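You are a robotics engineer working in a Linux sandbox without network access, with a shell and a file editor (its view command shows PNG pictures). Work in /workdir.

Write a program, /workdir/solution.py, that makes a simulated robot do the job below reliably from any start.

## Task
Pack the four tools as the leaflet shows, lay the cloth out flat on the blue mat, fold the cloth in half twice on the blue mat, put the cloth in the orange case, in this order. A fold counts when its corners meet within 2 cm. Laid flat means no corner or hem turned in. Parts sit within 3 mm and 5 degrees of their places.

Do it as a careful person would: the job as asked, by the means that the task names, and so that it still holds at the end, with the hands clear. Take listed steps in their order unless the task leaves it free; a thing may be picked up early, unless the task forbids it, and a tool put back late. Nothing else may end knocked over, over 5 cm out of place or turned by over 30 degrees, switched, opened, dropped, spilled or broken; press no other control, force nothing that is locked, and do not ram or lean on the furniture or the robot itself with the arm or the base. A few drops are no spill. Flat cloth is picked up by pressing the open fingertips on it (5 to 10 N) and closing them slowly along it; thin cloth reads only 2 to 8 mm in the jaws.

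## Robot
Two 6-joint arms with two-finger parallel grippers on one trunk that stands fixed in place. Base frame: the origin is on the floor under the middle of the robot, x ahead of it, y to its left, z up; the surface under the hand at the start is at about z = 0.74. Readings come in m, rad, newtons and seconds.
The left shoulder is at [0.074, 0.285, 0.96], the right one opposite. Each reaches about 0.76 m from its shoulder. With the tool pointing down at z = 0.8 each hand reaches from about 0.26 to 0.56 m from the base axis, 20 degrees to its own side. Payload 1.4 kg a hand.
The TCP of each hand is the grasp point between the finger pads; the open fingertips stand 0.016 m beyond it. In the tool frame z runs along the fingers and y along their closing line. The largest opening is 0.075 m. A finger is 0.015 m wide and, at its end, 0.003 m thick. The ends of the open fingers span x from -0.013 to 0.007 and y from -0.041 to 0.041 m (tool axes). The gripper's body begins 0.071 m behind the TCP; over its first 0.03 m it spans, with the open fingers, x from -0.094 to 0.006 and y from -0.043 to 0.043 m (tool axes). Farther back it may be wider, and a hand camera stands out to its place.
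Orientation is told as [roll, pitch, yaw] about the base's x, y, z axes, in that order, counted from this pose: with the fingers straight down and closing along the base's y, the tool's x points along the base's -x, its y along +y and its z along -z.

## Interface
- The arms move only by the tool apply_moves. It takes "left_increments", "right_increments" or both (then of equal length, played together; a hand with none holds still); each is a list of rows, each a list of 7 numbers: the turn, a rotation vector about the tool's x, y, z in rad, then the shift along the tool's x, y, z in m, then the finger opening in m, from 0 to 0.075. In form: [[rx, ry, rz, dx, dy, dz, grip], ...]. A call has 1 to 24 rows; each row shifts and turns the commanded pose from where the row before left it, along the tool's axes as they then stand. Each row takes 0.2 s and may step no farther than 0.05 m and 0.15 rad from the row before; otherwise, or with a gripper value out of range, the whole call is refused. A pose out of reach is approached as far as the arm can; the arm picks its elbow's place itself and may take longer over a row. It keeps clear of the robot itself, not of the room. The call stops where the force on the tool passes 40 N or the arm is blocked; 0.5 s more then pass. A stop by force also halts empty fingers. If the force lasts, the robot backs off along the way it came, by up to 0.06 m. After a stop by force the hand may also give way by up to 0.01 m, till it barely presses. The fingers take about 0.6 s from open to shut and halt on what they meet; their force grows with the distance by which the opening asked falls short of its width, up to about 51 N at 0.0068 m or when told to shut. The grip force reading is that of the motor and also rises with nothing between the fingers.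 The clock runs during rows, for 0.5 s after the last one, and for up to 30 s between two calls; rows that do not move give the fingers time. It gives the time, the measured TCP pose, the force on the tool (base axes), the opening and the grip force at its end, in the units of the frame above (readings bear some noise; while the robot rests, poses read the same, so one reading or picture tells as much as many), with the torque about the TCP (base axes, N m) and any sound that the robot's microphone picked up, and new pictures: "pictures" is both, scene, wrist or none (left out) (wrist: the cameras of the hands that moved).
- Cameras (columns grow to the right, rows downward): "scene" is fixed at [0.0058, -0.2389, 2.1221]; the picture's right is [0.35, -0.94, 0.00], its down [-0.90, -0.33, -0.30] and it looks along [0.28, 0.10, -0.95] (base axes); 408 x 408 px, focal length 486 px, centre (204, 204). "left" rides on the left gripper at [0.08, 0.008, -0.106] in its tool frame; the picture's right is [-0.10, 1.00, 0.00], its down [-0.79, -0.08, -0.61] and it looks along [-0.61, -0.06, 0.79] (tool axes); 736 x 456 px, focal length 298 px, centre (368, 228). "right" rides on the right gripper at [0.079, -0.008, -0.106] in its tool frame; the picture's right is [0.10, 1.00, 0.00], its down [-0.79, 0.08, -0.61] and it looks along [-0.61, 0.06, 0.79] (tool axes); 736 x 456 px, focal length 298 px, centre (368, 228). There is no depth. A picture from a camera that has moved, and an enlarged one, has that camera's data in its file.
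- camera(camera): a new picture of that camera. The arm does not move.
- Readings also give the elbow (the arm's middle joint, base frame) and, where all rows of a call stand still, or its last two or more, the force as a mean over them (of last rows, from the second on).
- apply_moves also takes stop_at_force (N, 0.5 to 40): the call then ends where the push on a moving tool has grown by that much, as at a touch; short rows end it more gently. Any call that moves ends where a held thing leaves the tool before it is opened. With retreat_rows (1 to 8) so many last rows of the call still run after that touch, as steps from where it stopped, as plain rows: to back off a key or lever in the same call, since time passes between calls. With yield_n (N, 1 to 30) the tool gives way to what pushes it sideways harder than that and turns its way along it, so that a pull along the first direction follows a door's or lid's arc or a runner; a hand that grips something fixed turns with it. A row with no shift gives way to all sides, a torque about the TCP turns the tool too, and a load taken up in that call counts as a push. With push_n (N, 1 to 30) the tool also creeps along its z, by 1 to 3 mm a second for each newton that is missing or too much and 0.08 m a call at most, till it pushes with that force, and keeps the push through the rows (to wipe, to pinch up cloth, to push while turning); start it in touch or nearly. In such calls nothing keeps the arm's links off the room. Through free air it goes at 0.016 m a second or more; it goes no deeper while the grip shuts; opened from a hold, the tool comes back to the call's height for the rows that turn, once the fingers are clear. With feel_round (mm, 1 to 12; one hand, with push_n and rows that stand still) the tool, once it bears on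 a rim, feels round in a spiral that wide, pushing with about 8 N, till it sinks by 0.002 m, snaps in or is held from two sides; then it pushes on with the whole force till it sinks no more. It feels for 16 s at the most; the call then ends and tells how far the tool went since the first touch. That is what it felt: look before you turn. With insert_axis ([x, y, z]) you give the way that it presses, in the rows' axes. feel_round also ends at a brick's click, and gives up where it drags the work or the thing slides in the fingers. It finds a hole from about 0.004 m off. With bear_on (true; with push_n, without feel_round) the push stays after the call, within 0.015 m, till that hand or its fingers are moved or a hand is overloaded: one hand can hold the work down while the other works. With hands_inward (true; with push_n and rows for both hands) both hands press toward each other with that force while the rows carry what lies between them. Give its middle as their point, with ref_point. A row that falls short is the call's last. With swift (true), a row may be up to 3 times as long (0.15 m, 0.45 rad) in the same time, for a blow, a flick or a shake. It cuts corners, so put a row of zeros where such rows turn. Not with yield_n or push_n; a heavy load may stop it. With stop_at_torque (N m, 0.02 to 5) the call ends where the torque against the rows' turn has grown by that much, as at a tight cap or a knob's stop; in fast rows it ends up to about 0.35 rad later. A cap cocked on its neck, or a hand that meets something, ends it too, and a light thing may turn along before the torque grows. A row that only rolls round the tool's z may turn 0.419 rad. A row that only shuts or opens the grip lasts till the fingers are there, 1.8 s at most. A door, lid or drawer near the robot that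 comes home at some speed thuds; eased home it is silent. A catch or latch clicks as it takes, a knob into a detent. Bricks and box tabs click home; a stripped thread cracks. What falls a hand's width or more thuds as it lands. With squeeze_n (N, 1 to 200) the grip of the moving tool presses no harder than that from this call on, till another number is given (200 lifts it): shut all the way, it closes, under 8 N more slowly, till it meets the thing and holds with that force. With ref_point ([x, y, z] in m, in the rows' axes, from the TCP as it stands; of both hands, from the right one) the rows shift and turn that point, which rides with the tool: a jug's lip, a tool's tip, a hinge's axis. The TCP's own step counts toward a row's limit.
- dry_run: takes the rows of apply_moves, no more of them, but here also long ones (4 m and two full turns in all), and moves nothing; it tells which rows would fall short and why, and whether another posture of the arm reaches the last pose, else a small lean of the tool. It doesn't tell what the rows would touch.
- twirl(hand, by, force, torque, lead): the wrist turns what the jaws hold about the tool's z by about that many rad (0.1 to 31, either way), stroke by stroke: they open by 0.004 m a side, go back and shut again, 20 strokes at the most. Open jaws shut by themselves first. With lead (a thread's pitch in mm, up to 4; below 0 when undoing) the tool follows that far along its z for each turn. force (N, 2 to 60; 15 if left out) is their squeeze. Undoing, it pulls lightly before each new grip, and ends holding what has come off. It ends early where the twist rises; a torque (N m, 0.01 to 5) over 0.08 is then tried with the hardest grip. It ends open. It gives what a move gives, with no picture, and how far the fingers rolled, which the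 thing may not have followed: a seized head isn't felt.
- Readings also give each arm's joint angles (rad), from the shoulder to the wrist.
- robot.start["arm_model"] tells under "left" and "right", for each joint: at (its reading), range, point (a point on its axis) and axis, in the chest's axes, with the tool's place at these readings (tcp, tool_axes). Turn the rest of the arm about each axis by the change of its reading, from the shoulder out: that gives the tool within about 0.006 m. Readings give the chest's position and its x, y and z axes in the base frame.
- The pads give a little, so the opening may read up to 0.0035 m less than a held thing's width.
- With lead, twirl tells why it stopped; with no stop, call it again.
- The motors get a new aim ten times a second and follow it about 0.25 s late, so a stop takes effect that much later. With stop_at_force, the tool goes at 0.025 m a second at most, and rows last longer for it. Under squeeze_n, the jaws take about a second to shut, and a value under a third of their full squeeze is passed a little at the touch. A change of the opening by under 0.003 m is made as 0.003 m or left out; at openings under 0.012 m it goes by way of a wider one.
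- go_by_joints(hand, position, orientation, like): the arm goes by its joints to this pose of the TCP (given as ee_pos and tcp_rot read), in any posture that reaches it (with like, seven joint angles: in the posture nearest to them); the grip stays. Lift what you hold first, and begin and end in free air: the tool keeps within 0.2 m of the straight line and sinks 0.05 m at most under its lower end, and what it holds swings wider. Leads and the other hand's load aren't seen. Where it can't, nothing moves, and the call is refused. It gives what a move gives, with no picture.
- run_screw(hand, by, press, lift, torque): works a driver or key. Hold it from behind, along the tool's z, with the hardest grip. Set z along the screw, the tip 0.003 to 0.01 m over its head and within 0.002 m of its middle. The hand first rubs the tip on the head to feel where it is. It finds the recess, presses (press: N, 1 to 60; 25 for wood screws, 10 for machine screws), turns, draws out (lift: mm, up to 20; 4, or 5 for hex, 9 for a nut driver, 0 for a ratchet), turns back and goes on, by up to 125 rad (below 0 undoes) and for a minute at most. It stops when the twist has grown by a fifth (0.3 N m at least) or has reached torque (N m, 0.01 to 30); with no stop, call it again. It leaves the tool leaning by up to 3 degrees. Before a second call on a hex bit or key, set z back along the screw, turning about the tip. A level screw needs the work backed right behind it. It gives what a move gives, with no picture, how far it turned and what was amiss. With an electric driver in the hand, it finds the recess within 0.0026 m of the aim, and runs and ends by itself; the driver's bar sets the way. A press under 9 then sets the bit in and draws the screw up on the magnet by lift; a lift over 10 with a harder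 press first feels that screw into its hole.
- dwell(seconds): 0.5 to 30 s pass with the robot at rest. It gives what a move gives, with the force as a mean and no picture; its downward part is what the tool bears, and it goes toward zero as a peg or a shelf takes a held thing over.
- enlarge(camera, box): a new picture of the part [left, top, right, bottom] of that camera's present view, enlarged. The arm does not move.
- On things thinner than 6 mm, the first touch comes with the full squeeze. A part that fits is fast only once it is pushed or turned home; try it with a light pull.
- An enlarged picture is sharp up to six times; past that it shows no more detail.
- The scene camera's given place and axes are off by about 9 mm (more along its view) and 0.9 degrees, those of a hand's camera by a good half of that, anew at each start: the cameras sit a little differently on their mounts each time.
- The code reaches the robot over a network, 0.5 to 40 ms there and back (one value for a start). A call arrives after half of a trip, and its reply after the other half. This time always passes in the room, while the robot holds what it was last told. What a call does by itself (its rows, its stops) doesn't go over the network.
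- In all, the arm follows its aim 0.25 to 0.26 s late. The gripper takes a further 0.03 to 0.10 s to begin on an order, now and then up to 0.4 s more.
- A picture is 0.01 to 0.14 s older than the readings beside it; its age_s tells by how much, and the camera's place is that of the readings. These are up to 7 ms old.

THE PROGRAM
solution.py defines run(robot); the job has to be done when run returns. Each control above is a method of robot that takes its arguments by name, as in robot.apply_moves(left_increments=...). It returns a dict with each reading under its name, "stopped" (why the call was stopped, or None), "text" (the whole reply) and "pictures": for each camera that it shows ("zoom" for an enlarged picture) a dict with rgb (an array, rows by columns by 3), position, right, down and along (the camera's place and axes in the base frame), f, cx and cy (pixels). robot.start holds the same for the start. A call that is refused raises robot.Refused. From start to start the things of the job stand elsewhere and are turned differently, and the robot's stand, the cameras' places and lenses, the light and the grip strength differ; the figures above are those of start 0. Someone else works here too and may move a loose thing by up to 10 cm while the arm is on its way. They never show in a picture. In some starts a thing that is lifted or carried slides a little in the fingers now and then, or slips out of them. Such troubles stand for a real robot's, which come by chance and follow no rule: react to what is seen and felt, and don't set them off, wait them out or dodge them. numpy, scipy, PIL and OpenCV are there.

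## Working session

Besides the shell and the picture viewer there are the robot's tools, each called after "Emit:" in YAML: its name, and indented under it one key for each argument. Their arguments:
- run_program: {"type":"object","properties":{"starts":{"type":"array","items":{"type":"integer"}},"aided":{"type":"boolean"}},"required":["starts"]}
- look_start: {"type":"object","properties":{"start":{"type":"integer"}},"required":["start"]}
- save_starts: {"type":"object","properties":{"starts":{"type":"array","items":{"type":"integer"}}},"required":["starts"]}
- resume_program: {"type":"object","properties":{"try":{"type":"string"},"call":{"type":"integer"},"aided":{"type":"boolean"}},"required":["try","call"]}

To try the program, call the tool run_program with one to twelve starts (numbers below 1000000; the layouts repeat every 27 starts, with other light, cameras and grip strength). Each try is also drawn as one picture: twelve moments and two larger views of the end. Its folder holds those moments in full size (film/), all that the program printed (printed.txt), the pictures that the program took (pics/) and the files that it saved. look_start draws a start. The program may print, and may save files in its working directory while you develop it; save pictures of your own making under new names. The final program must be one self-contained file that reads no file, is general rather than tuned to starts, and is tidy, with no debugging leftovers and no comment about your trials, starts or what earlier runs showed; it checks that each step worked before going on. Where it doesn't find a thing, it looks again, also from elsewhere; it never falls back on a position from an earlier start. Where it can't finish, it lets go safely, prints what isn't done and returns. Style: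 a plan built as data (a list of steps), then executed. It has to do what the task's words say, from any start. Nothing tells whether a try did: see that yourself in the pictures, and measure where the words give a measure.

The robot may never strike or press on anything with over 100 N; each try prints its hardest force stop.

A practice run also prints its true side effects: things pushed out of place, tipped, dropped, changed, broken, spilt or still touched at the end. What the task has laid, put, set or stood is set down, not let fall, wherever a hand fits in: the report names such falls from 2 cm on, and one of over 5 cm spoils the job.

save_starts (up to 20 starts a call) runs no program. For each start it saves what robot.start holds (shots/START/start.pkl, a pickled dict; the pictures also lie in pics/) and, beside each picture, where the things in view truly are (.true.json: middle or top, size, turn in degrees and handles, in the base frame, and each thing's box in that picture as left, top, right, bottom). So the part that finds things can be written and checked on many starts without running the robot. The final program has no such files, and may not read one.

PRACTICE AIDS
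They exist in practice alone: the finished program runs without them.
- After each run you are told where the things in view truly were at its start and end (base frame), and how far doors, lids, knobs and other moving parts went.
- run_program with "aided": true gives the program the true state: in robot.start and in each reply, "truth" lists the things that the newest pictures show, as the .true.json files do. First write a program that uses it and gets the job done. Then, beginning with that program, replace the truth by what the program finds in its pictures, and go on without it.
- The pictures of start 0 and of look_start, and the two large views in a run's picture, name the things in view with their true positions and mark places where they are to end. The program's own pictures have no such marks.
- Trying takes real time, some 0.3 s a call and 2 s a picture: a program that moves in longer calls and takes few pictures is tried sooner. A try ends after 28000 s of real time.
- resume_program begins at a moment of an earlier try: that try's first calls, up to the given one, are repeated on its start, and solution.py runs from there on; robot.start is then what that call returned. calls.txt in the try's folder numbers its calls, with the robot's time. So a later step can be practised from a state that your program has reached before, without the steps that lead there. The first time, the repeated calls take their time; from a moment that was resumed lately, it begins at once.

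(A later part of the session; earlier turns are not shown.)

```bash
cd /workdir/dev; cat src/60_sheet.py src/75_fold.py
```

```text
# ------------------------------------------------------- the cloth's outline

CLOTH = 0.308
AHEAD = np.array([1.0, 0.0])


class Corner:
    """A convex point of the cloth's outline; its flaw is below one if it looks like a free corner."""

    def __init__(self, sheet, index):
        self.index, self.point = index, sheet.rim[index]
        self.stretches = [sheet.stretch(index, way) for way in (1, -1)]
        self.lengths = [norm(stretch[-1] - stretch[0]) for stretch in self.stretches]
        self.inward = unit(sum(unit(sheet.walk(index, way, 0.03)[-1] - self.point) for way in (1, -1)))
        fits = [self.fitted([sheet.walk(index, way, reach)[3:] for way in (1, -1)]) for reach in (0.045, 0.08)]
        self.flaw, self.angle, self.apex = min(fits, key=lambda fit: fit[0])

    def fitted(self, arms):
        ways = np.array([unit(arm[len(arm) // 2:].mean(0) - arm[:len(arm) // 2].mean(0)) for arm in arms])
        angle = np.arccos(np.clip(ways[0] @ ways[1], -1, 1))
        gaps = [normal @ (arm.mean(0) - self.point) for normal, arm in zip(left_of(ways), arms)]
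        apex = self.point + np.linalg.lstsq(left_of(ways), gaps, rcond=0.1)[0]
        bluntness = (self.point - apex) @ self.inward
        flaws = (angle - np.pi / 2) / 0.4, max(bluntness - 0.003, 0) / 0.008, max(0.06 - min(self.lengths), 0) / 0.03
        return np.linalg.norm(flaws), angle, apex


class Sheet:
    """The patch of the table that the cloth covers in all of some views; its rim runs anticlockwise."""

    CELL, RIM_STEP = 0.0015, 0.002
    ORIGIN, CELLS = np.array([0.15, -0.62]), (920, 420)

    def __init__(self, views, level=MAT_Z + 0.002):
        rows, columns = np.indices(self.CELLS)
        grid = at(self.ORIGIN + self.CELL * np.dstack([columns, rows]), level)
        cloth, self.bare = np.zeros(self.CELLS, bool), np.zeros(self.CELLS, bool)
        for view in views:
            pixels = view.pixels(grid)
            inside = ((pixels > 1) & (pixels < view.size - 2)).all(-1)
            pixels = pixels[inside]
            free, yellow = view.free(pixels), is_cloth(view.rgb)
            cloth[inside] |= free & (view.sample(yellow, pixels) > 0.5)
            self.bare[inside] |= free & (view.sample(~yellow & ~is_yellowish(view.rgb), pixels) > 0.5)
        found = patches(grown(grown(cloth & ~self.bare, -1), 1), 0.002 / self.CELL ** 2)
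        if not found:
            raise Trouble("the cloth is not in view")
        self.views, self.mask = views, ndimage.binary_fill_holes(found[0])
        self.area = self.mask.sum() * self.CELL ** 2
        inside, outside = (cv2.distanceTransform(m.astype(np.uint8), cv2.DIST_L2, 5) for m in (self.mask, ~self.mask))
        self.depths = (inside - outside) * self.CELL
        self.hidden = self.spots(grown(self.mask, 3) & grown(~cloth & ~self.bare & ~self.mask, -1))
        rim = ndimage.gaussian_filter1d(outline(self.mask)[0][::-1] * self.CELL + self.ORIGIN, 1.2, 0, mode="wrap")
        run = np.r_[0, np.cumsum(norm(np.diff(rim, axis=0)))]
        self.rim = np.array([np.interp(np.arange(0, run[-1], self.RIM_STEP), run, x) for x in rim.T]).T
        self.middle = self.spots(self.mask).mean(0)
        DBG.dump("sheet", dict(rim=self.rim, views=[getattr(v, "n", 0) for v in views], hidden=self.hidden))  #dbg

    def spots(self, mask):
        return self.ORIGIN + self.CELL * np.argwhere(mask)[:, ::-1]

    def depth(self, points):
        """How far points lie inside the rim."""
        cells = (np.asarray(points) - self.ORIGIN) / self.CELL
        return ndimage.map_coordinates(self.depths, [cells[..., 1], cells[..., 0]], order=1, mode="nearest")

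    def walk(self, index, way, length):
        return self.rim[(index + way * np.arange(int(length / self.RIM_STEP))) % len(self.rim)]

    def stretch(self, index, way):
        """The rim from a point on, for as long as it runs straight."""
        points = self.walk(index, way, 1.25 * CLOTH)
        offsets = points - points[0]
        chords = unit(offsets)
        strays = np.abs(np.tril(left_of(chords) @ offsets.T)).max(1)
        bent = np.flatnonzero(strays > 0.008 + 0.03 * norm(offsets))
        if not len(bent):
            return points
        last = np.abs(offsets[:bent[0]] @ left_of(chords[bent[0]])).argmax()
        return points[:max(last, bent[0] - 20, 2) + 1]

    def corners(self):
        back, ahead = (unit(np.roll(self.rim, k, 0) - self.rim) for k in (9, -9))
        turn = np.arctan2((left_of(-back) * ahead).sum(1), (-back * ahead).sum(1))
        peaks = (turn == ndimage.maximum_filter1d(turn, 21, mode="wrap")) & (turn > 0.6)
        return [Corner(self, index) for index in np.flatnonzero(peaks)]

    def footing(self, tips, sideways, reach):
        """The least shift that puts fingertips, lying along sideways, wholly on the cloth."""
        ends = np.vstack([tips + 0.007 * sideways, tips - 0.007 * sideways])
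        shifts = box(*[np.arange(-reach, reach + 1e-6, 0.002)] * 2, (0,))[:, :2]
        depth = self.depth(ends + shifts[:, None]).min(1)
        return shifts[(norm(shifts) + 6 * np.maximum(0.006 - depth, 0)).argmin()]

    def frame(self, ahead=AHEAD):
        """The corners of the least rectangle around the rim, anticlockwise from the near right one, facing ahead."""
        points = cv2.boxPoints(cv2.minAreaRect((self.rim * 1000).astype(np.float32))) / 1000.0
        offsets = points - points.mean(0)
        return points[np.argsort(wrap(bearing(offsets) - bearing(ahead)))]

    def quad(self, ahead=AHEAD):
        """The rim's outermost points toward the frame's corners."""
        frame = self.frame(ahead)
        outward = unit(frame - np.roll(frame, 1, 0)) + unit(frame - np.roll(frame, -1, 0))
        return self.rim[(self.rim @ outward.T).argmax(0)]

    def square(self, ahead=AHEAD):
        """Where the lines meet that run along the middle parts of the four sides; curled corners do not shift them."""
        frame, lines = self.frame(ahead), []
        for start, end in zip(frame, np.roll(frame, -1, 0)):
            way = unit(end - start)
            run, depth = (self.rim - start) @ way, (self.rim - start) @ left_of(way)
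            near = (np.abs(run / norm(end - start) - 0.5) < 0.36) & (depth < 0.04)
            run, depth, weights = run[near], depth[near], None
            for _ in range(3):
                slope, offset = np.polyfit(run, depth, 1, w=weights)
                weights = 1 / (1 + np.maximum(depth - slope * run - offset, 0) / 0.002)
            normal = left_of(way + slope * left_of(way))
            lines.append(np.r_[normal, normal @ (start + offset * left_of(way))])
        return np.array([np.linalg.solve(pair[:, :2], pair[:, 2]) for pair in np.stack([np.roll(lines, 1, 0), lines], 1)])

    def side_middle(self, ahead, side):
        """The rim's point halfway along the right, far, left or near side (0 to 3), and the way inward from it."""
        start, end = np.roll(self.square(ahead), -side, 0)[:2]
        middle, inward = (start + end) / 2, left_of(unit(end - start))
        return middle - self.depth([middle + 0.01 * inward])[0] * inward + 0.01 * inward, inward

    def sides(self, ahead=AHEAD):
        """The lengths of the quad's right, far, left and near side, and how far the rim caves in and bulges at each."""
        quad = self.quad(ahead)
        depths = self.depth(np.linspace(quad, np.roll(quad, -1, 0), 21, axis=1)[:, 2:-2])
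        DBG.log("sides", *[np.round(x * 1000).astype(int) for x in (norm(np.roll(quad, -1, 0) - quad), -depths.min(1), depths.max(1))], round(self.area / CLOTH ** 2, 3), np.round(self.middle, 3))  #dbg
        return norm(np.roll(quad, -1, 0) - quad), -depths.min(1), depths.max(1)

    def differs(self, view, near, radius=0.06):
        """Whether a new view shows the cloth elsewhere around a spot."""
        points = near + box(*[np.linspace(-radius, radius, 25)] * 2, (0,))[:, :2]
        depth, pixels = self.depth(points), view.pixels(at(points, MAT_Z))
        inside = view.free(pixels) & (depth > 0.006)
        return (inside & (view.sample(is_cloth(view.rgb), pixels) < 0.5)).sum() > max(5, 0.2 * inside.sum())


# ------------------------------------------------ folding and stowing the cloth

WIDE, FIRM = 0.044, 18.0
SLANT, SPINEWARD = along(np.radians([55, -55]))


def check_fold(sheet, ahead, breadth):
    """Make sure that the outline is half a cloth long toward ahead, and of the given breadth."""
    lengths, dents, _ = sheet.sides(ahead)
    errors = lengths - [CLOTH / 2, breadth, CLOTH / 2, breadth]
    if errors.min() < -0.03 or errors.max() > 0.025 or dents.max() > 0.02:
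        raise Trouble("the fold is not neat")
    return sheet


def fold_once(rig, sheet):
    """Lift the cloth by its middle line and lay it down doubled, at a slant that lets both hands get at it again."""
    sides = {"right": sheet.side_middle(AHEAD, 0), "left": sheet.side_middle(AHEAD, 2)}
    take_cloth(rig, sheet, [Pinch(hand, spot + 0.014 * inward, left_of(inward), 2 * inward, play=0.1, leeway=0.0)
                            for hand, (spot, inward) in sides.items()], [(WIDE, FIRM)], exactly=True)
    DBG.cloth("pinched"); rig.look("left", learn=False); rig.look("right", learn=False)  #dbg
    site = site_on_mat(rig, [0.385, 0.02 + rig.mat[1] / 3], (np.abs(left_of(SLANT)) / 2 + SLANT / 4) * CLOTH)
    lay_out(rig, CLOTH / 2 - 0.015, site + (CLOTH / 4 - 0.015) * SLANT, SLANT, left_of(SLANT), slack=-0.004, floor=0.008)
    topple_ridge(rig, SIDE, SLANT)
    return watch_mat(rig)


def edge_seen(view, spot, inward, level=MAT_Z):
    """Where the cloth begins on the line through a spot, by the mean of the places of two open fingers."""
    steps = np.arange(-0.04, 0.06, 0.0005)
    lines = spot + np.multiply.outer([-WIDE / 2, WIDE / 2], left_of(inward))[:, None] + steps[:, None] * inward
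    pixels = view.pixels(at(lines, level))
    yellow = view.sample(is_yellowish(view.rgb), pixels) > 0.5
    if yellow[:, 0].any() or not (yellow.any(1) | ~view.free(pixels).all(1)).all():
        raise Trouble("the cloth has been moved")
    return spot + np.where(yellow.any(1), steps[yellow.argmax(1)], 0.01).mean() * inward


def toe_pose(spot, R):
    """The TCP's place when the narrow side of the fingertips stands on the mat at a spot."""
    return at(spot, MAT_Z) - R @ [TOE, 0.0, TIP]


def toe_of(arm):
    return arm.pose[0] + arm.pose[1] @ [TOE, 0.0, TIP]


def push_upper_layer(rig, R, spot, stroke):
    """Stroke the upper layer back from the doubled cloth's open edge."""
    arm, p = rig.arms["right"], toe_pose(spot, R)
    press_down(rig, {"right": (p, R)}, 5.0)
    start = at(arm.pose[0], p[2])
    rig.go("right", *arm.pressing(start + at(stroke, 0.0), R, 5.0, 2.5 * unit(stroke)), step=0.007, rest=1)
    DBG.log("pushed", np.round((start - p) * 1000), round((arm.pose[0] - start)[:2] @ unit(stroke), 4))  #dbg
    rig.go("right", arm.pose[0] + 0.02 * UP, R, step=0.02)
    DBG.cloth("bared")  #dbg


def take_open_edge(rig, R, edge, inward):
    """Pinch the doubled cloth at its open edge. A pinch takes only the layer that it stands on, so bare the lower one."""
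    def gauge(error):
        toe = toe_of(arm)
        inside = (toe[:2] - edge_seen(rig.look("right", learn=False), toe[:2], inward, toe[2] - 0.001)) @ inward
        return error + (inside - foothold - error @ inward) * inward

    arm = rig.arms["right"]
    edge = edge_seen(rig.look("right", learn=False), edge, inward)
    for foothold, stroke in ((0.0035, 0.018), (0.002, 0.012), (0.003, 0.012)):
        push_upper_layer(rig, R, edge + (0.042 - stroke) * inward, stroke * inward)
        poses = {"right": (toe_pose(edge + foothold * inward, R), R)}
        press_down(rig, poses, FIRM, True, gauge)
        edge = toe_of(arm)[:2] - foothold * inward
        rig.look("right", window=(248,125,488,274))  #dbg
        close_on_cloth(rig, poses, {"right": np.zeros(3)}, WIDE, FIRM)
        rig.look("right", window=(248,125,488,274))  #dbg
        rig.shift(poses, 0.025 * UP, step=0.02, rest=1)
        view = rig.look("right", learn=False)
        beneath = place((*edge, bearing(inward)), box(np.linspace(0.012, 0.022, 5), np.linspace(-0.015, 0.015, 9), (MAT_Z,)))
        left_behind = view.sample(is_yellowish(view.rgb), view.pixels(beneath)).mean()
        DBG.log("beneath", round(left_behind, 2), arm.opening); DBG.cloth("edge")  #dbg
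        if arm.holding and left_behind < 0.9:
            return
        unpinch(rig)
        rig.go("right", toe_pose(edge, R) + 0.03 * UP, R, WIDE)
    raise Trouble("the lower layer could not be pinched")


def fold_again(rig, sheet):
    """Lift the doubled cloth by its short middle line and lay it down in four layers."""
    (edge, inward), (crease, back) = sheet.side_middle(SLANT, 3), sheet.side_middle(SLANT, 1)
    plan = plan_pinches(rig, sheet, [
        Pinch("right", edge + 0.014 * inward, left_of(inward), 2 * inward, play=0.1, leeway=0.0, tilt=0.4),
        Pinch("left", crease + 0.012 * back, left_of(back), 0.5 * back, play=0.1, leeway=0.0)], WIDE, 0.02 * inward, FIRM)
    if plan is None:
        raise Trouble("the hands have no room at the doubled cloth")
    poses = plan[0]
    rig.travel({hand: (p + 0.035 * UP, R, WIDE) for hand, (p, R) in poses.items()}, rest=1)
    take_open_edge(rig, poses.pop("right")[1], edge, inward)
    R = poses["left"][1]
    crease = edge_seen(rig.look("left", learn=False), crease, back, MAT_Z + 0.002)
    poses = {"left": (toe_pose(crease + 0.003 * back, R), R)}
    press_down(rig, poses, FIRM, exactly=True)
    rig.look("left", window=(248,125,488,274))  #dbg
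    close_on_cloth(rig, poses, {"left": np.zeros(3)}, WIDE, FIRM)
    rig.look("left", window=(248,125,488,274))  #dbg
    rig.shift(poses, 0.025 * UP, step=0.02)
    DBG.cloth("pinched"); rig.look("right", learn=False); rig.look("left", learn=False)  #dbg
    site = site_on_mat(rig, [max(rig.mat[0] - 0.06, 0.35), 0.02 + 0.7 * rig.mat[1]], CLOTH / 4 + 0.03)
    lay_out(rig, CLOTH / 2 - 0.015, site + (CLOTH / 4 - 0.015) * SPINEWARD, SPINEWARD, left_of(SPINEWARD), slack=-0.004, floor=0.008)
    rig.look("right", learn=False); rig.look("left", learn=False)  #dbg
    rig.shift(SIDE, np.zeros(3), grip=0.026, rows=2, rest=1)
    rig.shift(SIDE, 0.07 * UP, step=0.018)
    DBG.cloth("released")  #dbg
    return watch_mat(rig)


def take_spine(rig, sheet, width=0.034, bank=0.9):
    """Bank the right hand, push its lower finger along the mat to the folded cloth's spine, and shut it there."""
    def pose(angles, inside, height=0.0):
        R = aim(*parts(angles))
        lower_tip = turned(R, np.array([0.0, 0.0, TIP]) - np.sign(R[..., 2, 1:2]) * [0.0, width / 2 + 0.0035, 0.0])
        return at(spine + inside * inward, MAT_Z + height) - lower_tip + TOE * np.abs(R[..., 2, :1]) * UP, R

    def cost(angles):
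        postures = np.array([arm.joints_for(*pose(angles, *where)) for where in ((-0.015, 0.03), (0.012, 0.0))])
        return (norm((angles - wanted) / [0.5, 0.3, 0.5]) ** 2
                + 6 * rig.lack({"right": postures}, width, gap=0.014, slack=0.05).max(0) ** 2)

    arm, (spine, inward) = rig.arms["right"], sheet.side_middle(SPINEWARD, 1)
    wanted = np.array([bearing(-left_of(inward)), 0.0, bank])
    angles = minimise(cost, [wanted], 0.2)
    DBG.log("scoop", np.round(np.degrees(angles - wanted)), round(cost(angles), 2))  #dbg
    rig.travel({"right": (*pose(angles, -0.015, 0.035), width)}, rest=1)
    if sheet.differs(rig.look("right", learn=False), spine):
        raise Trouble("the cloth has been moved")
    press_down(rig, {"right": pose(angles, -0.012)}, 2.5)
    inside = 0.012
    for _ in range(3):
        rig.go("right", *arm.pressing(*pose(angles, inside), 2.5, 2.0 * inward), step=0.007, rest=1)
        short = (pose(angles, 0.004)[0] - arm.pose[0])[:2] @ inward
        DBG.log("slid", round(short, 4))  #dbg
        if short < 0.004:
            break
        inside += min(short, 0.012)
    rig.look("right", window=(248,125,488,274))  #dbg
    rig.set_grip("right", 0.0, rest=2)
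    rig.carry([{"right": (arm.tip + at(0.008 * inward, 0.025), (angles[0], 0, 0.3))}], step=0.02, rest=1)
    if not arm.holding:
        raise Trouble("the folded cloth could not be pinched")
    return inward


def stow_cloth(rig, sheet, middle):
    """Draw the folded cloth by its spine over the rim into the case, so low that it trails flat."""
    rig.park("left")
    inward = take_spine(rig, sheet)
    rig.look("right", learn=False); DBG.cloth("taken")  #dbg
    arm, way, drag = rig.arms["right"], -left_of(AHEAD), 0.12
    tail, last_tail = arm.tip[:2] + drag * inward, middle + (CLOTH / 4 - 0.01 - drag) * way
    reach = norm(last_tail - tail)
    curve = interpolate.CubicHermiteSpline([0, 1], [tail, last_tail], [-0.7 * reach * inward, 1.3 * reach * way])
    heading, stops = attitude(arm.pose[1])[0] - bearing(-inward), []
    for share in np.linspace(0, 1, 16)[1:]:
        forward_way = unit(curve(share, 1))
        spot = curve(share) + drag * forward_way
        height = np.interp((spot - middle) @ way, [-0.19, -0.13, -0.03, 0.03, 0.06], [0.04, 0.07, 0.075, 0.045, 0.012])
        stops.append({"right": (at(spot, MAT_Z + height), heading + bearing(forward_way))})
    carry_cloth(rig, stops, step=0.018)
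    rig.shift(["right"], np.zeros(3), grip=0.03, rows=2, rest=1)
    rig.shift(["right"], 0.08 * UP, step=0.018)
    DBG.cloth("stowed")  #dbg
```

```bash
cd /workdir/dev; cat src/70_cloth.py
```

```text
# ------------------------------------------------------- handling the cloth

HEM = 0.008
PINCH_TRIES = ((0.040, 8.5), (0.048, 10.0), (0.058, 10.0))


class Pinch:
    """A place to take the cloth, closing along a line give or take play.

    From a side, the outer finger stands just inside spot and does all the closing; else spot is their middle.
    The fingers may stand up to leeway from there so as to be wholly on the cloth. Lean lowers the outer finger.
    """

    def __init__(self, hand, spot, closing, wide_side=(0, 0), from_side=False, play=0.5, leeway=0.012, tilt=0.0,
                 lean=0.0):
        self.hand, self.spot, self.closing, self.wide_side = hand, spot, closing, np.asarray(wide_side)
        self.from_side, self.play, self.leeway, self.tilt, self.lean = from_side, play, leeway, tilt, lean

    def middle(self, width):
        return self.spot + self.from_side * self.closing * (width / 2 + HEM)

    def pose(self, middle, heading, tilt):
        R = aim(heading, tilt, self.lean * np.sign(left_of(along(heading)) @ self.closing))
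        return at(np.broadcast_to(middle, R.shape[:-2] + (2,)), MAT_Z + TOE * np.abs(np.sin(tilt))) - TIP * R[..., 2], R

    def draw(self, R, width):
        """The hand's shift while it closes, which leaves the inner finger and the cloth under it at rest."""
        return self.from_side * np.sign(R[..., :2, 1] @ self.closing)[..., None] * R[..., 1] * width / 2

    def awkwardness(self, heading, tilt):
        turn = wrap(heading - bearing(left_of(self.closing)), np.pi)
        return (0.4 * (turn / self.play) ** 2 + (tilt - self.tilt) ** 2
                + 0.5 * (norm(self.wide_side) - along(heading) @ self.wide_side))


def plan_pinches(rig, sheet, pinches, width=PINCH_TRIES[0][0], stroke=(0.0, 0.0), force=10.0):
    """Poses by hand for one pinch or for two at once, and how awkward they are; None if there are none."""
    middles = [pinch.middle(width) for pinch in pinches]

    def poses(angles):
        return {pinch.hand: pinch.pose(middles[k], *parts(angles[..., k, :])) for k, pinch in enumerate(pinches)}

    def lack(angles):
        postures, commands = {}, {}
        for pinch, (p, R) in zip(pinches, poses(angles).values()):
            arm = rig.arms[pinch.hand]
            q = arm.joints_for(np.array([p + 0.035 * UP, p, p + pinch.draw(R, width) + at(stroke, 0.0)]), R)
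            postures[pinch.hand], commands[pinch.hand] = q, np.concatenate([q[:1], arm.strained(q[1:], -force * UP)])
        return rig.lack(postures, width, gap=0.014, slack=0.05, commands=commands).max(0)

    def cost(angles):
        return 6 * lack(angles) ** 2 + sum(pinch.awkwardness(*parts(angles[..., k, :])) for k, pinch in enumerate(pinches))

    choices = [[(bearing(pinch.closing) + side * np.pi / 2, tilt) for side in (-1, 1) for tilt in (-0.45, -0.2, 0, 0.2, 0.45)]
               for pinch in pinches]
    best = minimise(cost, list(itertools.product(*choices)), [[pinch.play, 0.2] for pinch in pinches], count=60)
    for k, pinch in enumerate(pinches):
        tips = middles[k] + np.outer([-0.5, 0.5], left_of(along(best[k, 0]))) * (width + 0.003)
        middles[k] = middles[k] + sheet.footing(tips, along(best[k, 0]), pinch.leeway)
    if lack(best) > 0.6:
        best = minimise(cost, [best], 0.08, rounds=3, count=60)
    DBG.log("plan", np.round(np.degrees(best)).tolist(), round(lack(best), 2), round(cost(best), 2))  #dbg
    return (poses(best), cost(best)) if lack(best) < 0.8 and cost(best) < 7 else None


def press_down(rig, poses, newtons, exactly=False, gauge=None):
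    """From just above, set the fingertips down at poses and press; exactly, by trial touches that show how far they miss.

    A gauge may tell how far a hand misses, given how far the readings say that it does.
    """
    def pressing(force):
        return {hand: (*rig.arms[hand].pressing(p - misses[hand], R, force), None) for hand, (p, R) in poses.items()}

    def descent():
        return [{hand: (p - misses[hand] + height * UP, R, None) for hand, (p, R) in poses.items()}
                for height in (0.014, 0.004)] + [pressing(3.0)]

    misses, stops = dict.fromkeys(poses, np.zeros(3)), None
    for _ in range(exactly * (3 if gauge else 2)):
        rig.trace(descent(), step=0.02, rest=1)
        errors = {hand: at((gauge or np.array)((rig.arms[hand].pose[0] - p)[:2]), 0.0) for hand, (p, R) in poses.items()}
        DBG.log("touch", {h: np.round(e[:2] * 1000, 1).tolist() for h, e in errors.items()})  #dbg
        if max(map(norm, errors.values())) < 0.0023:
            stops = []
            break
        misses = {hand: misses[hand] + 0.9 * np.clip(errors[hand], -0.012, 0.012) for hand in poses}
    rig.trace((descent() if stops is None else stops) + [pressing(newtons)], step=0.02, rest=1)
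    DBG.log("pressed", newtons, {h: np.round((rig.arms[h].pose[0] - poses[h][0]) * 1000).tolist() for h in poses})  #dbg


def close_on_cloth(rig, poses, draws, width, force):
    """Shut the pressing fingers; if the robot stops, press again before going on."""
    def pressing(shares, grip):
        return {hand: (*rig.arms[hand].pressing(p + shares[hand] * draws[hand], R, force, 100 * draws[hand]), grip)
                for hand, (p, R) in poses.items()}

    poses = {hand: (at(rig.arms[hand].pose[0], p[2]), R) for hand, (p, R) in poses.items()}
    for _ in range(3):
        rows = 1 + int(max(rig.arms[hand].grip for hand in poses) / 0.0065) * any(draw.any() for draw in draws.values())
        if rig.trace([pressing(dict.fromkeys(poses, 1.0), 0.0)], rows=rows, rest=2):
            break
        rig.trace([pressing({hand: 1 - rig.arms[hand].grip / width for hand in poses}, None)], rows=2)
    DBG.log("shut", {h: (rig.arms[h].opening, np.round((rig.arms[h].pose[0] - poses[h][0] - draws[h]) * 1000).tolist()) for h in poses})  #dbg


def take_cloth(rig, sheet, pinches, tries=PINCH_TRIES, exactly=False):
    """Pinch the cloth and lift it a little."""
    for width, force in tries:
        plan = plan_pinches(rig, sheet, pinches, width, force=force)
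        if plan is None:
            break
        poses = plan[0]
        rig.travel({hand: (p + 0.035 * UP, R, width) for hand, (p, R) in poses.items()})
        for hand, (p, R) in poses.items():
            if sheet.differs(rig.look(hand, learn=False), p[:2]):
                raise Trouble("the cloth has been moved")
        press_down(rig, poses, force, exactly)
        if pinches[0].lean: rig.look("right", window=(248,125,488,274))  #dbg
        close_on_cloth(rig, poses, {pinch.hand: pinch.draw(poses[pinch.hand][1], width) for pinch in pinches}, width, force)
        if pinches[0].lean: rig.look("right", window=(248,125,488,274))  #dbg
        rig.shift(poses, 0.025 * UP, step=0.02, rest=1)
        DBG.log("PINCH", width, {h: (rig.arms[h].opening, np.round(np.degrees(attitude(R)[:2])).tolist(), np.round(p[:2], 3).tolist()) for h, (p, R) in poses.items()})  #dbg
        pinches = [pinch for pinch in pinches if not rig.arms[pinch.hand].holding]
        if not pinches:
            return
    raise Trouble("the cloth could not be pinched")


def carry_cloth(rig, stops, **options):
    """Take the cloth through stops of {hand: (fingertips, heading)}."""
    rig.carry([{hand: (tip, (heading, 0, 0)) for hand, (tip, heading) in stop.items()} for stop in stops], **options)
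    if not all(rig.arms[hand].holding for hand in stops[0]):
        raise Trouble("the cloth slipped out of the fingers")


def lay_out(rig, depth, end, way, across, slack=None, floor=0.024):
    """Let the cloth hang to a depth between the hands, and draw it out along way till their middle is at end.

    The left hand ends to the across side. Unless a slack is given, the cloth is pulled till it is taut.
    """
    def hands_line():
        return (rig.arms["left"].tip - rig.arms["right"].tip)[:2]

    def stop(point, span, share=1.0):
        half = at(along(bearing(line) + share * turn) * span / 2, 0.0)
        return {hand: (point + SIDE[hand] * half, headings[hand] + share * turn) for hand in SIDE}

    middle, line = (rig.arms["left"].tip + rig.arms["right"].tip) / 2, hands_line()
    turn = wrap(bearing(across) - bearing(line))
    headings = {hand: attitude(arm.pose[1])[0] for hand, arm in rig.arms.items()}
    span = norm(line) - (slack or 0.0)
    start = end - way * (depth + 0.06)
    start[0] = np.clip(start[0], 0.235 + abs(across[0]) * span / 2, rig.mat[0] + 0.21 - abs(across[0]) * span / 2)
    top = MAT_Z + depth + 0.045
    carry_cloth(rig, [stop(at(middle[:2] + (start - middle[:2]) * u ** 2, middle[2] + (top - middle[2]) * np.sin(u * np.pi / 2)),
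                           span, min(1.0, 1.3 * u)) for u in np.linspace(0.15, 1, 6)], rest=2)
    for _ in range(4 * (slack is None)):
        span = norm(hands_line()) + 0.055
        carry_cloth(rig, [stop(at(start, top), span)], step=0.012, rest=1)
        DBG.log("stretch", round(span, 3), round(norm(hands_line()), 3))  #dbg
        if span - norm(hands_line()) > 0.024 or span > 1.4 * CLOTH:
            span = norm(hands_line()) + 0.016
            break
    DBG.cloth("hung")  #dbg
    carry_cloth(rig, [stop(at(start + share * (end - start), MAT_Z + z), span) for share, z in (
        (0.0, depth + 0.02), (0.3, 0.72 * depth), (0.6, 0.36 * depth + floor / 3), (0.87, floor + 0.006), (1.0, floor))],
        step=0.028)
    DBG.cloth("laid")  #dbg
    return norm(hands_line())


def topple_ridge(rig, hands, outward, **options):
    """Open so that the inner finger stays and then brushes the pinched ridge over."""
    rig.shift(hands, at(0.02 * outward, 0.0), grip=0.04, rows=4, rest=1, **options)
    rig.shift(hands, at(0.025 * outward, 0.006), at(0.03 * outward, 0.06), step=0.018, **options)
    DBG.cloth("released")  #dbg


def press_hem_flat(rig, sheet, outward, width=0.046, force=6.0):
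    """Set the pinched corners down, press them, and open while drawing them outward."""
    stroke = (width / 2 + 0.012) * outward
    starts = {hand: arm.tip[:2] - 0.012 * outward for hand, arm in rig.arms.items()}
    plan = plan_pinches(rig, sheet, [Pinch(hand, start + stroke, outward, -8 * rig.arms[hand].pose[1][:2, 0], play=0.6, leeway=0.0)
                                     for hand, start in starts.items()], width)
    if plan is None:
        return topple_ridge(rig, SIDE, outward)
    rig.trace([{hand: (*rig.arms[hand].pressing(p - at(stroke, 0.0), R, force), 0.0) for hand, (p, R) in plan[0].items()}],
              step=0.012, rest=1)
    rig.trace([{hand: (*rig.arms[hand].pressing(p, R, force, 2.0 * outward), width) for hand, (p, R) in plan[0].items()}],
              rows=8, rest=2)
    rig.shift(SIDE, 0.06 * UP, step=0.025)
    DBG.cloth("released")  #dbg


def stroke_cloth(rig, sheet, touches, stroke, width=0.004, force=5.5):
    """Press fingertips on the cloth and draw them along by stroke. Tells whether they had room for it."""
    length, way = norm(stroke), unit(stroke)
    plan = plan_pinches(rig, sheet, touches, width, stroke)
    if plan is None:
        return False
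    poses = plan[0]
    rig.travel({hand: (p + 0.035 * UP, R, width) for hand, (p, R) in poses.items()})
    press_down(rig, poses, force, exactly=True)
    starts, pulls = {hand: rig.arms[hand].tip[:2] for hand in poses}, dict.fromkeys(poses, 0.6 * force)
    for _ in range(3):
        rig.trace([{hand: (*rig.arms[hand].pressing(p + at(stroke, 0.0), R, force, pulls[hand] * way), None)
                    for hand, (p, R) in poses.items()}], step=0.012, rest=1)
        shorts = {hand: length - (rig.arms[hand].tip[:2] - starts[hand]) @ way for hand in poses}
        DBG.log("stroke", round(length, 3), np.round(list(shorts.values()), 3))  #dbg
        if max(shorts.values()) < 0.004:
            break
        pulls = {hand: pulls[hand] + np.clip(150 * shorts[hand], 0, 2.5) for hand in poses}
    rig.shift(poses, 0.035 * UP, step=0.025)
    DBG.cloth("stroked")  #dbg
    return True


def unpinch(rig, width=0.044):
    """Set pinched ridges down and spread them again."""
    poses = {hand: arm.pressing(arm.pose[0] + (MAT_Z + 0.004 - arm.tip[2]) * UP, arm.pose[1], 5.0)
             for hand, arm in rig.arms.items() if arm.holding}
    if poses:
        rig.trace([{hand: (*pose, None) for hand, pose in poses.items()}], step=0.015)
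        rig.trace([{hand: (*pose, width) for hand, pose in poses.items()}], rows=5, rest=1)
        rig.shift(poses, 0.05 * UP)


def put_cloth_down(rig):
    """Lower whatever the hands still hold of the cloth onto the mat and let go."""
    rig.recover()
    holding = [hand for hand, arm in rig.arms.items() if arm.holding]
    if all(rig.arms[hand].tip[2] < 0.80 for hand in holding):
        return unpinch(rig)
    for hand in holding:
        arm = rig.arms[hand]
        if not rig.arms[OTHER[hand]].holding:
            rig.park(OTHER[hand])
        near_mat = np.clip(arm.tip[:2], rig.mat[:2] - [0.06, 0.12], rig.mat[:2] + [0.12, 0.2])
        stops = np.linspace(arm.tip, at(near_mat, MAT_Z + 0.02), 5)[1:]
        rig.carry([{hand: (tip, (attitude(arm.pose[1])[0], 0, 0))} for tip in stops])
        rig.set_grip(hand, 0.03, rest=1)
        rig.shift([hand], 0.07 * UP)


def patch_of_table(middle, half_x, half_y):
    spots = at(middle, MAT_Z) + box(np.linspace(-half_x, half_x, 5), np.linspace(-half_y, half_y, 5), (0,))
    return spots[spots[:, 0] > 0.19]


def complete_sheet(rig, views, hands):
    """The cloth's outline, with more views of whatever part of it is hidden."""
    sheet = Sheet(views)
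    for _ in range(2):
        if len(sheet.hidden) < 12:
            break
        spots = at(sheet.hidden[::len(sheet.hidden) // 12], MAT_Z)
        hand = min(hands, key=lambda h: norm(spots.mean(0) - shoulder(h)))
        sheet = Sheet(sheet.views + [rig.survey(hand, spots, (0.25, 0.45), upright=2)])
    return sheet


def watch_mat(rig):
    """The cloth's outline as both hands see it from above the mat's near side."""
    poses, _ = rig.posed({hand: ([0.285, 0.8 * rig.mat[1] + 0.115 * SIDE[hand], 1.0], (0, 0, 0)) for hand in SIDE},
                         {hand: (None, DOWN) for hand in SIDE})
    rig.travel({hand: (*pose, 0.0) for hand, pose in poses.items()}, rest=1)
    views = [rig.look(hand) for hand in SIDE]
    try:
        return complete_sheet(rig, views, SIDE)
    except Trouble:
        return find_cloth(rig)


def watch_patch(rig, hand, patch):
    """The cloth's outline on a patch of the table, from two sides."""
    view = rig.survey(hand, patch, (0.25, 0.45), upright=2)
    return Sheet([view, rig.survey(hand, patch, (0.25, 0.45), upright=2, away_from=[view.p])])


def find_cloth(rig):
    """Look for the cloth beside the mat and on it."""
    rig.park("right")
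    for shift in ([0.0, 0.33], [0.0, 0.05], [0.1, 0.45], [-0.05, 0.55]):
        view = rig.survey("left", patch_of_table(rig.mat[:2] + shift, 0.15, 0.17), (0.3, 0.5), upright=2)
        try:
            rough = Sheet([view])
        except Trouble:
            continue
        spots = at(rough.rim[::len(rough.rim) // 20], MAT_Z)
        return complete_sheet(rig, [view, rig.survey("left", spots, (0.3, 0.5), upright=2, away_from=[view.p])], ["left"])
    raise Trouble("the cloth is nowhere to be seen")


# -------------------------------------------------------- spreading the cloth

def site_on_mat(rig, wanted, half):
    """The place nearest to a wanted one at which a thing of some half size lies on the mat."""
    play = np.maximum(MAT_HALF - half - 0.014, 0)
    return np.clip(wanted, rig.mat[:2] - play, rig.mat[:2] + play)


def cloth_site(rig):
    return site_on_mat(rig, [0.40, max(0.0, 0.02 + rig.mat[1] / 2)], CLOTH / 2)


def hem_pinch(hand, corner, other_end, inward, doubled):
    """A pinch at one end of an edge whose ridge runs along that edge; farther in, it takes only the top layer."""
    deep = 0.022 * (doubled and corner.angle > 1.15)
    way = unit(other_end - corner.point)
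    return Pinch(hand, corner.point + (0.014 + deep) * way + deep * inward, inward, 0.3 * way, from_side=True, leeway=0.024)


def lay_by_hem(rig, sheet, way):
    """Lay the cloth, held at both ends of an edge, at its site or a little beyond. Gives the side that trailed."""
    hem, site = 0.048, cloth_site(rig) + 0.04 * np.maximum(way, 0)
    lay_out(rig, CLOTH - hem, site + way * (CLOTH / 2 - hem - 0.012), way, left_of(AHEAD))
    press_hem_flat(rig, sheet, way)
    return -way


def open_crumple(rig, sheet, tried):
    """Find an edge of a crumpled cloth and lay it out by that edge. Gives the side that trailed.

    Drawn out by a tip, the cloth ends in a corner; spread between tip and corner, a third corner trails.
    """
    rig.park("right")
    tips = sorted(sheet.corners(), key=lambda c: min(c.flaw, 0.9 + 0.5 * c.angle) - 8 * norm(c.point - sheet.middle)
                  + sum(norm(c.point - spot) < 0.03 for spot in tried))
    pinches = (Pinch("left", tip.point + 0.02 * tip.inward, left_of(tip.inward), -0.3 * tip.inward, play=1.0) for tip in tips)
    pinch = next((pinch for pinch in pinches if plan_pinches(rig, sheet, [pinch])), None)
    if pinch is None:
        raise Trouble("no tip of the cloth is in reach")
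    tried.append(pinch.spot)
    take_cloth(rig, sheet, [pinch])
    left, y = rig.arms["left"], max(rig.mat[1] - 0.17, -0.13)
    heading = attitude(left.pose[1])[0]
    carry_cloth(rig, [{"left": stop} for stop in (
        (at(left.tip, 0.86), heading), ((0.18 + left.tip[0] / 2, left.tip[1], 1.02), heading / 2),
        ((0.36, (left.tip[1] + y) / 2, 1.13), 0.0), ((0.33, y + 0.04, 1.16), -0.3), ((0.32, y, 1.15), -0.4))], rest=2)
    carry_cloth(rig, [{"left": stop} for stop in (
        ((0.34, y + 0.07, 1.09), -0.2), ((0.38, y + 0.19, 0.99), 0.3), ((0.42, y + 0.3, 0.87), 0.8), ((0.45, y + 0.39, 0.77), 1.2))])
    DBG.cloth("drawn")  #dbg

    sheet = watch_patch(rig, "right", patch_of_table([0.35, y + 0.1], 0.09, 0.11))
    tail = Corner(sheet, int(norm(sheet.rim - left.tip[:2]).argmax()))
    side = int(tail.lengths[1] > tail.lengths[0])
    edge = tail.stretches[side]
    spot = edge[min(len(edge) - 8, 25)] if len(edge) > 20 else tail.point
    inward = unit(unit(left.tip[:2] - spot) + (1 - 2 * side) * left_of(unit(edge[-1] - edge[0])))
    take_cloth(rig, sheet, [Pinch("right", spot + 0.02 * inward, left_of(inward), play=1.2, leeway=0.016)])
    y = max(rig.mat[1] + 0.03, 0.02)
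    span = lay_out(rig, 0.22, np.array([0.30, y]), -AHEAD, left_of(AHEAD))
    topple_ridge(rig, ["right"], -AHEAD)

    sheet = watch_patch(rig, "right", patch_of_table([0.46, y], 0.09, 0.13))
    corners = [c for c in sheet.corners() if norm(c.point - left.tip[:2]) > 0.15] or sheet.corners()
    apex = max(corners, key=lambda c: c.point[0] - 0.015 * min(c.flaw, 2) + 0.2 * min(norm(c.point - left.tip[:2]), CLOTH))
    DBG.log("apex", round(span, 3), np.round(apex.point, 3), round(apex.flaw, 1))  #dbg
    inward = left_of(unit(left.tip[:2] - apex.point))
    take_cloth(rig, sheet, [hem_pinch("right", apex, left.tip[:2], inward, span > 1.12 * CLOTH)])
    return lay_by_hem(rig, sheet, AHEAD)


def likely_edges(sheet, trailing):
    """Pairs of corners, with the cloth on their left, likeliest to be the ends of an edge first."""
    hindmost = (sheet.rim @ trailing).max()
    edges = []
    for first, second in itertools.permutations(sheet.corners(), 2):
        ends = np.array([first.point, second.point])
        length, inward = norm(ends[1] - ends[0]), left_of(unit(ends[1] - ends[0]))
        beyond = ((ends[0] - sheet.rim) @ inward).max()
        doubt = (2 * abs(length - CLOTH) + 1.2 * beyond + 0.02 * (min(first.flaw, 2.5) + min(second.flaw, 2.5))
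                 + 0.1 * (hindmost - ends @ trailing).sum())
        if length > 0.19 and doubt < 0.3:
            edges.append((doubt, first, second))
    return [edge[1:] for edge in sorted(edges, key=lambda edge: edge[0])]


def lay_by_edge(rig, sheet, trailing):
    """Lift the cloth by both ends of an edge and lay it on its site. Gives the side that trailed, or None."""
    for ends in likely_edges(sheet, trailing)[:4]:
        inward = left_of(unit(ends[1].point - ends[0].point))
        shares = [(("right", "left"), AHEAD), (("left", "right"), -AHEAD)][::1 if inward[0] < 0 else -1]
        for hands, way in shares[:1 if abs(inward[0]) > 0.6 else 2]:
            pinches = [hem_pinch(hands[k], ends[k], ends[1 - k].point, inward, sheet.area < 0.62 * CLOTH ** 2) for k in (0, 1)]
            if plan_pinches(rig, sheet, pinches):
                DBG.log("edge", np.round([c.point for c in ends], 3).tolist(), way[0])  #dbg
                take_cloth(rig, sheet, pinches)
                return lay_by_hem(rig, sheet, way)
    return None


def slide_cloth(rig, sheet, stroke):
    """Press on the edge that faces a way and draw the cloth along, which also unrolls what is turned under behind."""
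    way = unit(stroke)
    right, left = sheet.quad(way)[1:3]
    shares = ({hand: 0.5 + 0.28 * SIDE[hand] * np.sign(way[0]) for hand in SIDE} if abs(way[0]) > 0.7
              else {"left" if way[1] > 0 else "right": 0.5})
    DBG.log("slide", np.round(stroke, 3))  #dbg
    return stroke_cloth(rig, sheet, [Pinch(hand, right + share * (left - right) - 0.014 * way, unit(left - right), play=0.4, leeway=0.03)
                                     for hand, share in shares.items()], stroke, 0.07, 6.0)


def overhang(rig, sheet):
    """How far the cloth reaches over the mat's border, along x and along y."""
    return (np.abs(place((0, 0, -rig.mat[2]), sheet.rim - rig.mat[:2])) - MAT_HALF).max(0)


def spread_cloth(rig, sheet):
    """Lay the cloth out, again and again if need be, till its outline is a whole square on the mat."""
    tried, slides = [], 0
    trailing = -AHEAD if (np.abs(sheet.middle - rig.mat[:2]) < MAT_HALF).all() else None
    for _ in range(16):
        lengths, dents, bulges = sheet.sides()
        frame, offset = sheet.frame(), cloth_site(rig) - sheet.middle
        square = (sheet.area > 0.88 * CLOTH ** 2 and lengths.min() > CLOTH - 0.05 and lengths.max() < CLOTH + 0.025
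                  and abs(bearing(frame[1] - frame[0])) < 0.25)
        flat = (square and sheet.area > 0.96 * CLOTH ** 2 and lengths.min() > CLOTH - 0.013 and dents.max() < 0.009
                and bulges.max() < 0.013)
        astray = np.maximum(overhang(rig, sheet) + 0.003, np.abs(offset) - 0.04)
        if flat and astray.max() < 0:
            return sheet
        stroke = None
        if flat:
            stroke = np.clip(offset, -0.07, 0.07) * np.eye(2)[astray.argmax()]
        elif square and slides < 2 and trailing is not None and lengths[1::2].max() > CLOTH - 0.013:
            stroke = 0.05 * trailing
        try:
            slides += 1
            if stroke is None or slides > 4 or not slide_cloth(rig, sheet, stroke):
                slides = 0
                trailing = None if trailing is None else lay_by_edge(rig, sheet, trailing)
                if trailing is None:
                    trailing = open_crumple(rig, sheet, tried)
        except Trouble as trouble:
            DBG.log("TROUBLE", trouble, where(trouble))  #dbg
            put_cloth_down(rig)
            trailing = AHEAD if trailing is None else trailing
        sheet = watch_mat(rig)
        DBG.checkpoint(sheet_views=[v.n for v in sheet.views], trailing=trailing)  #dbg
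    raise Trouble("the cloth does not lie flat")
```

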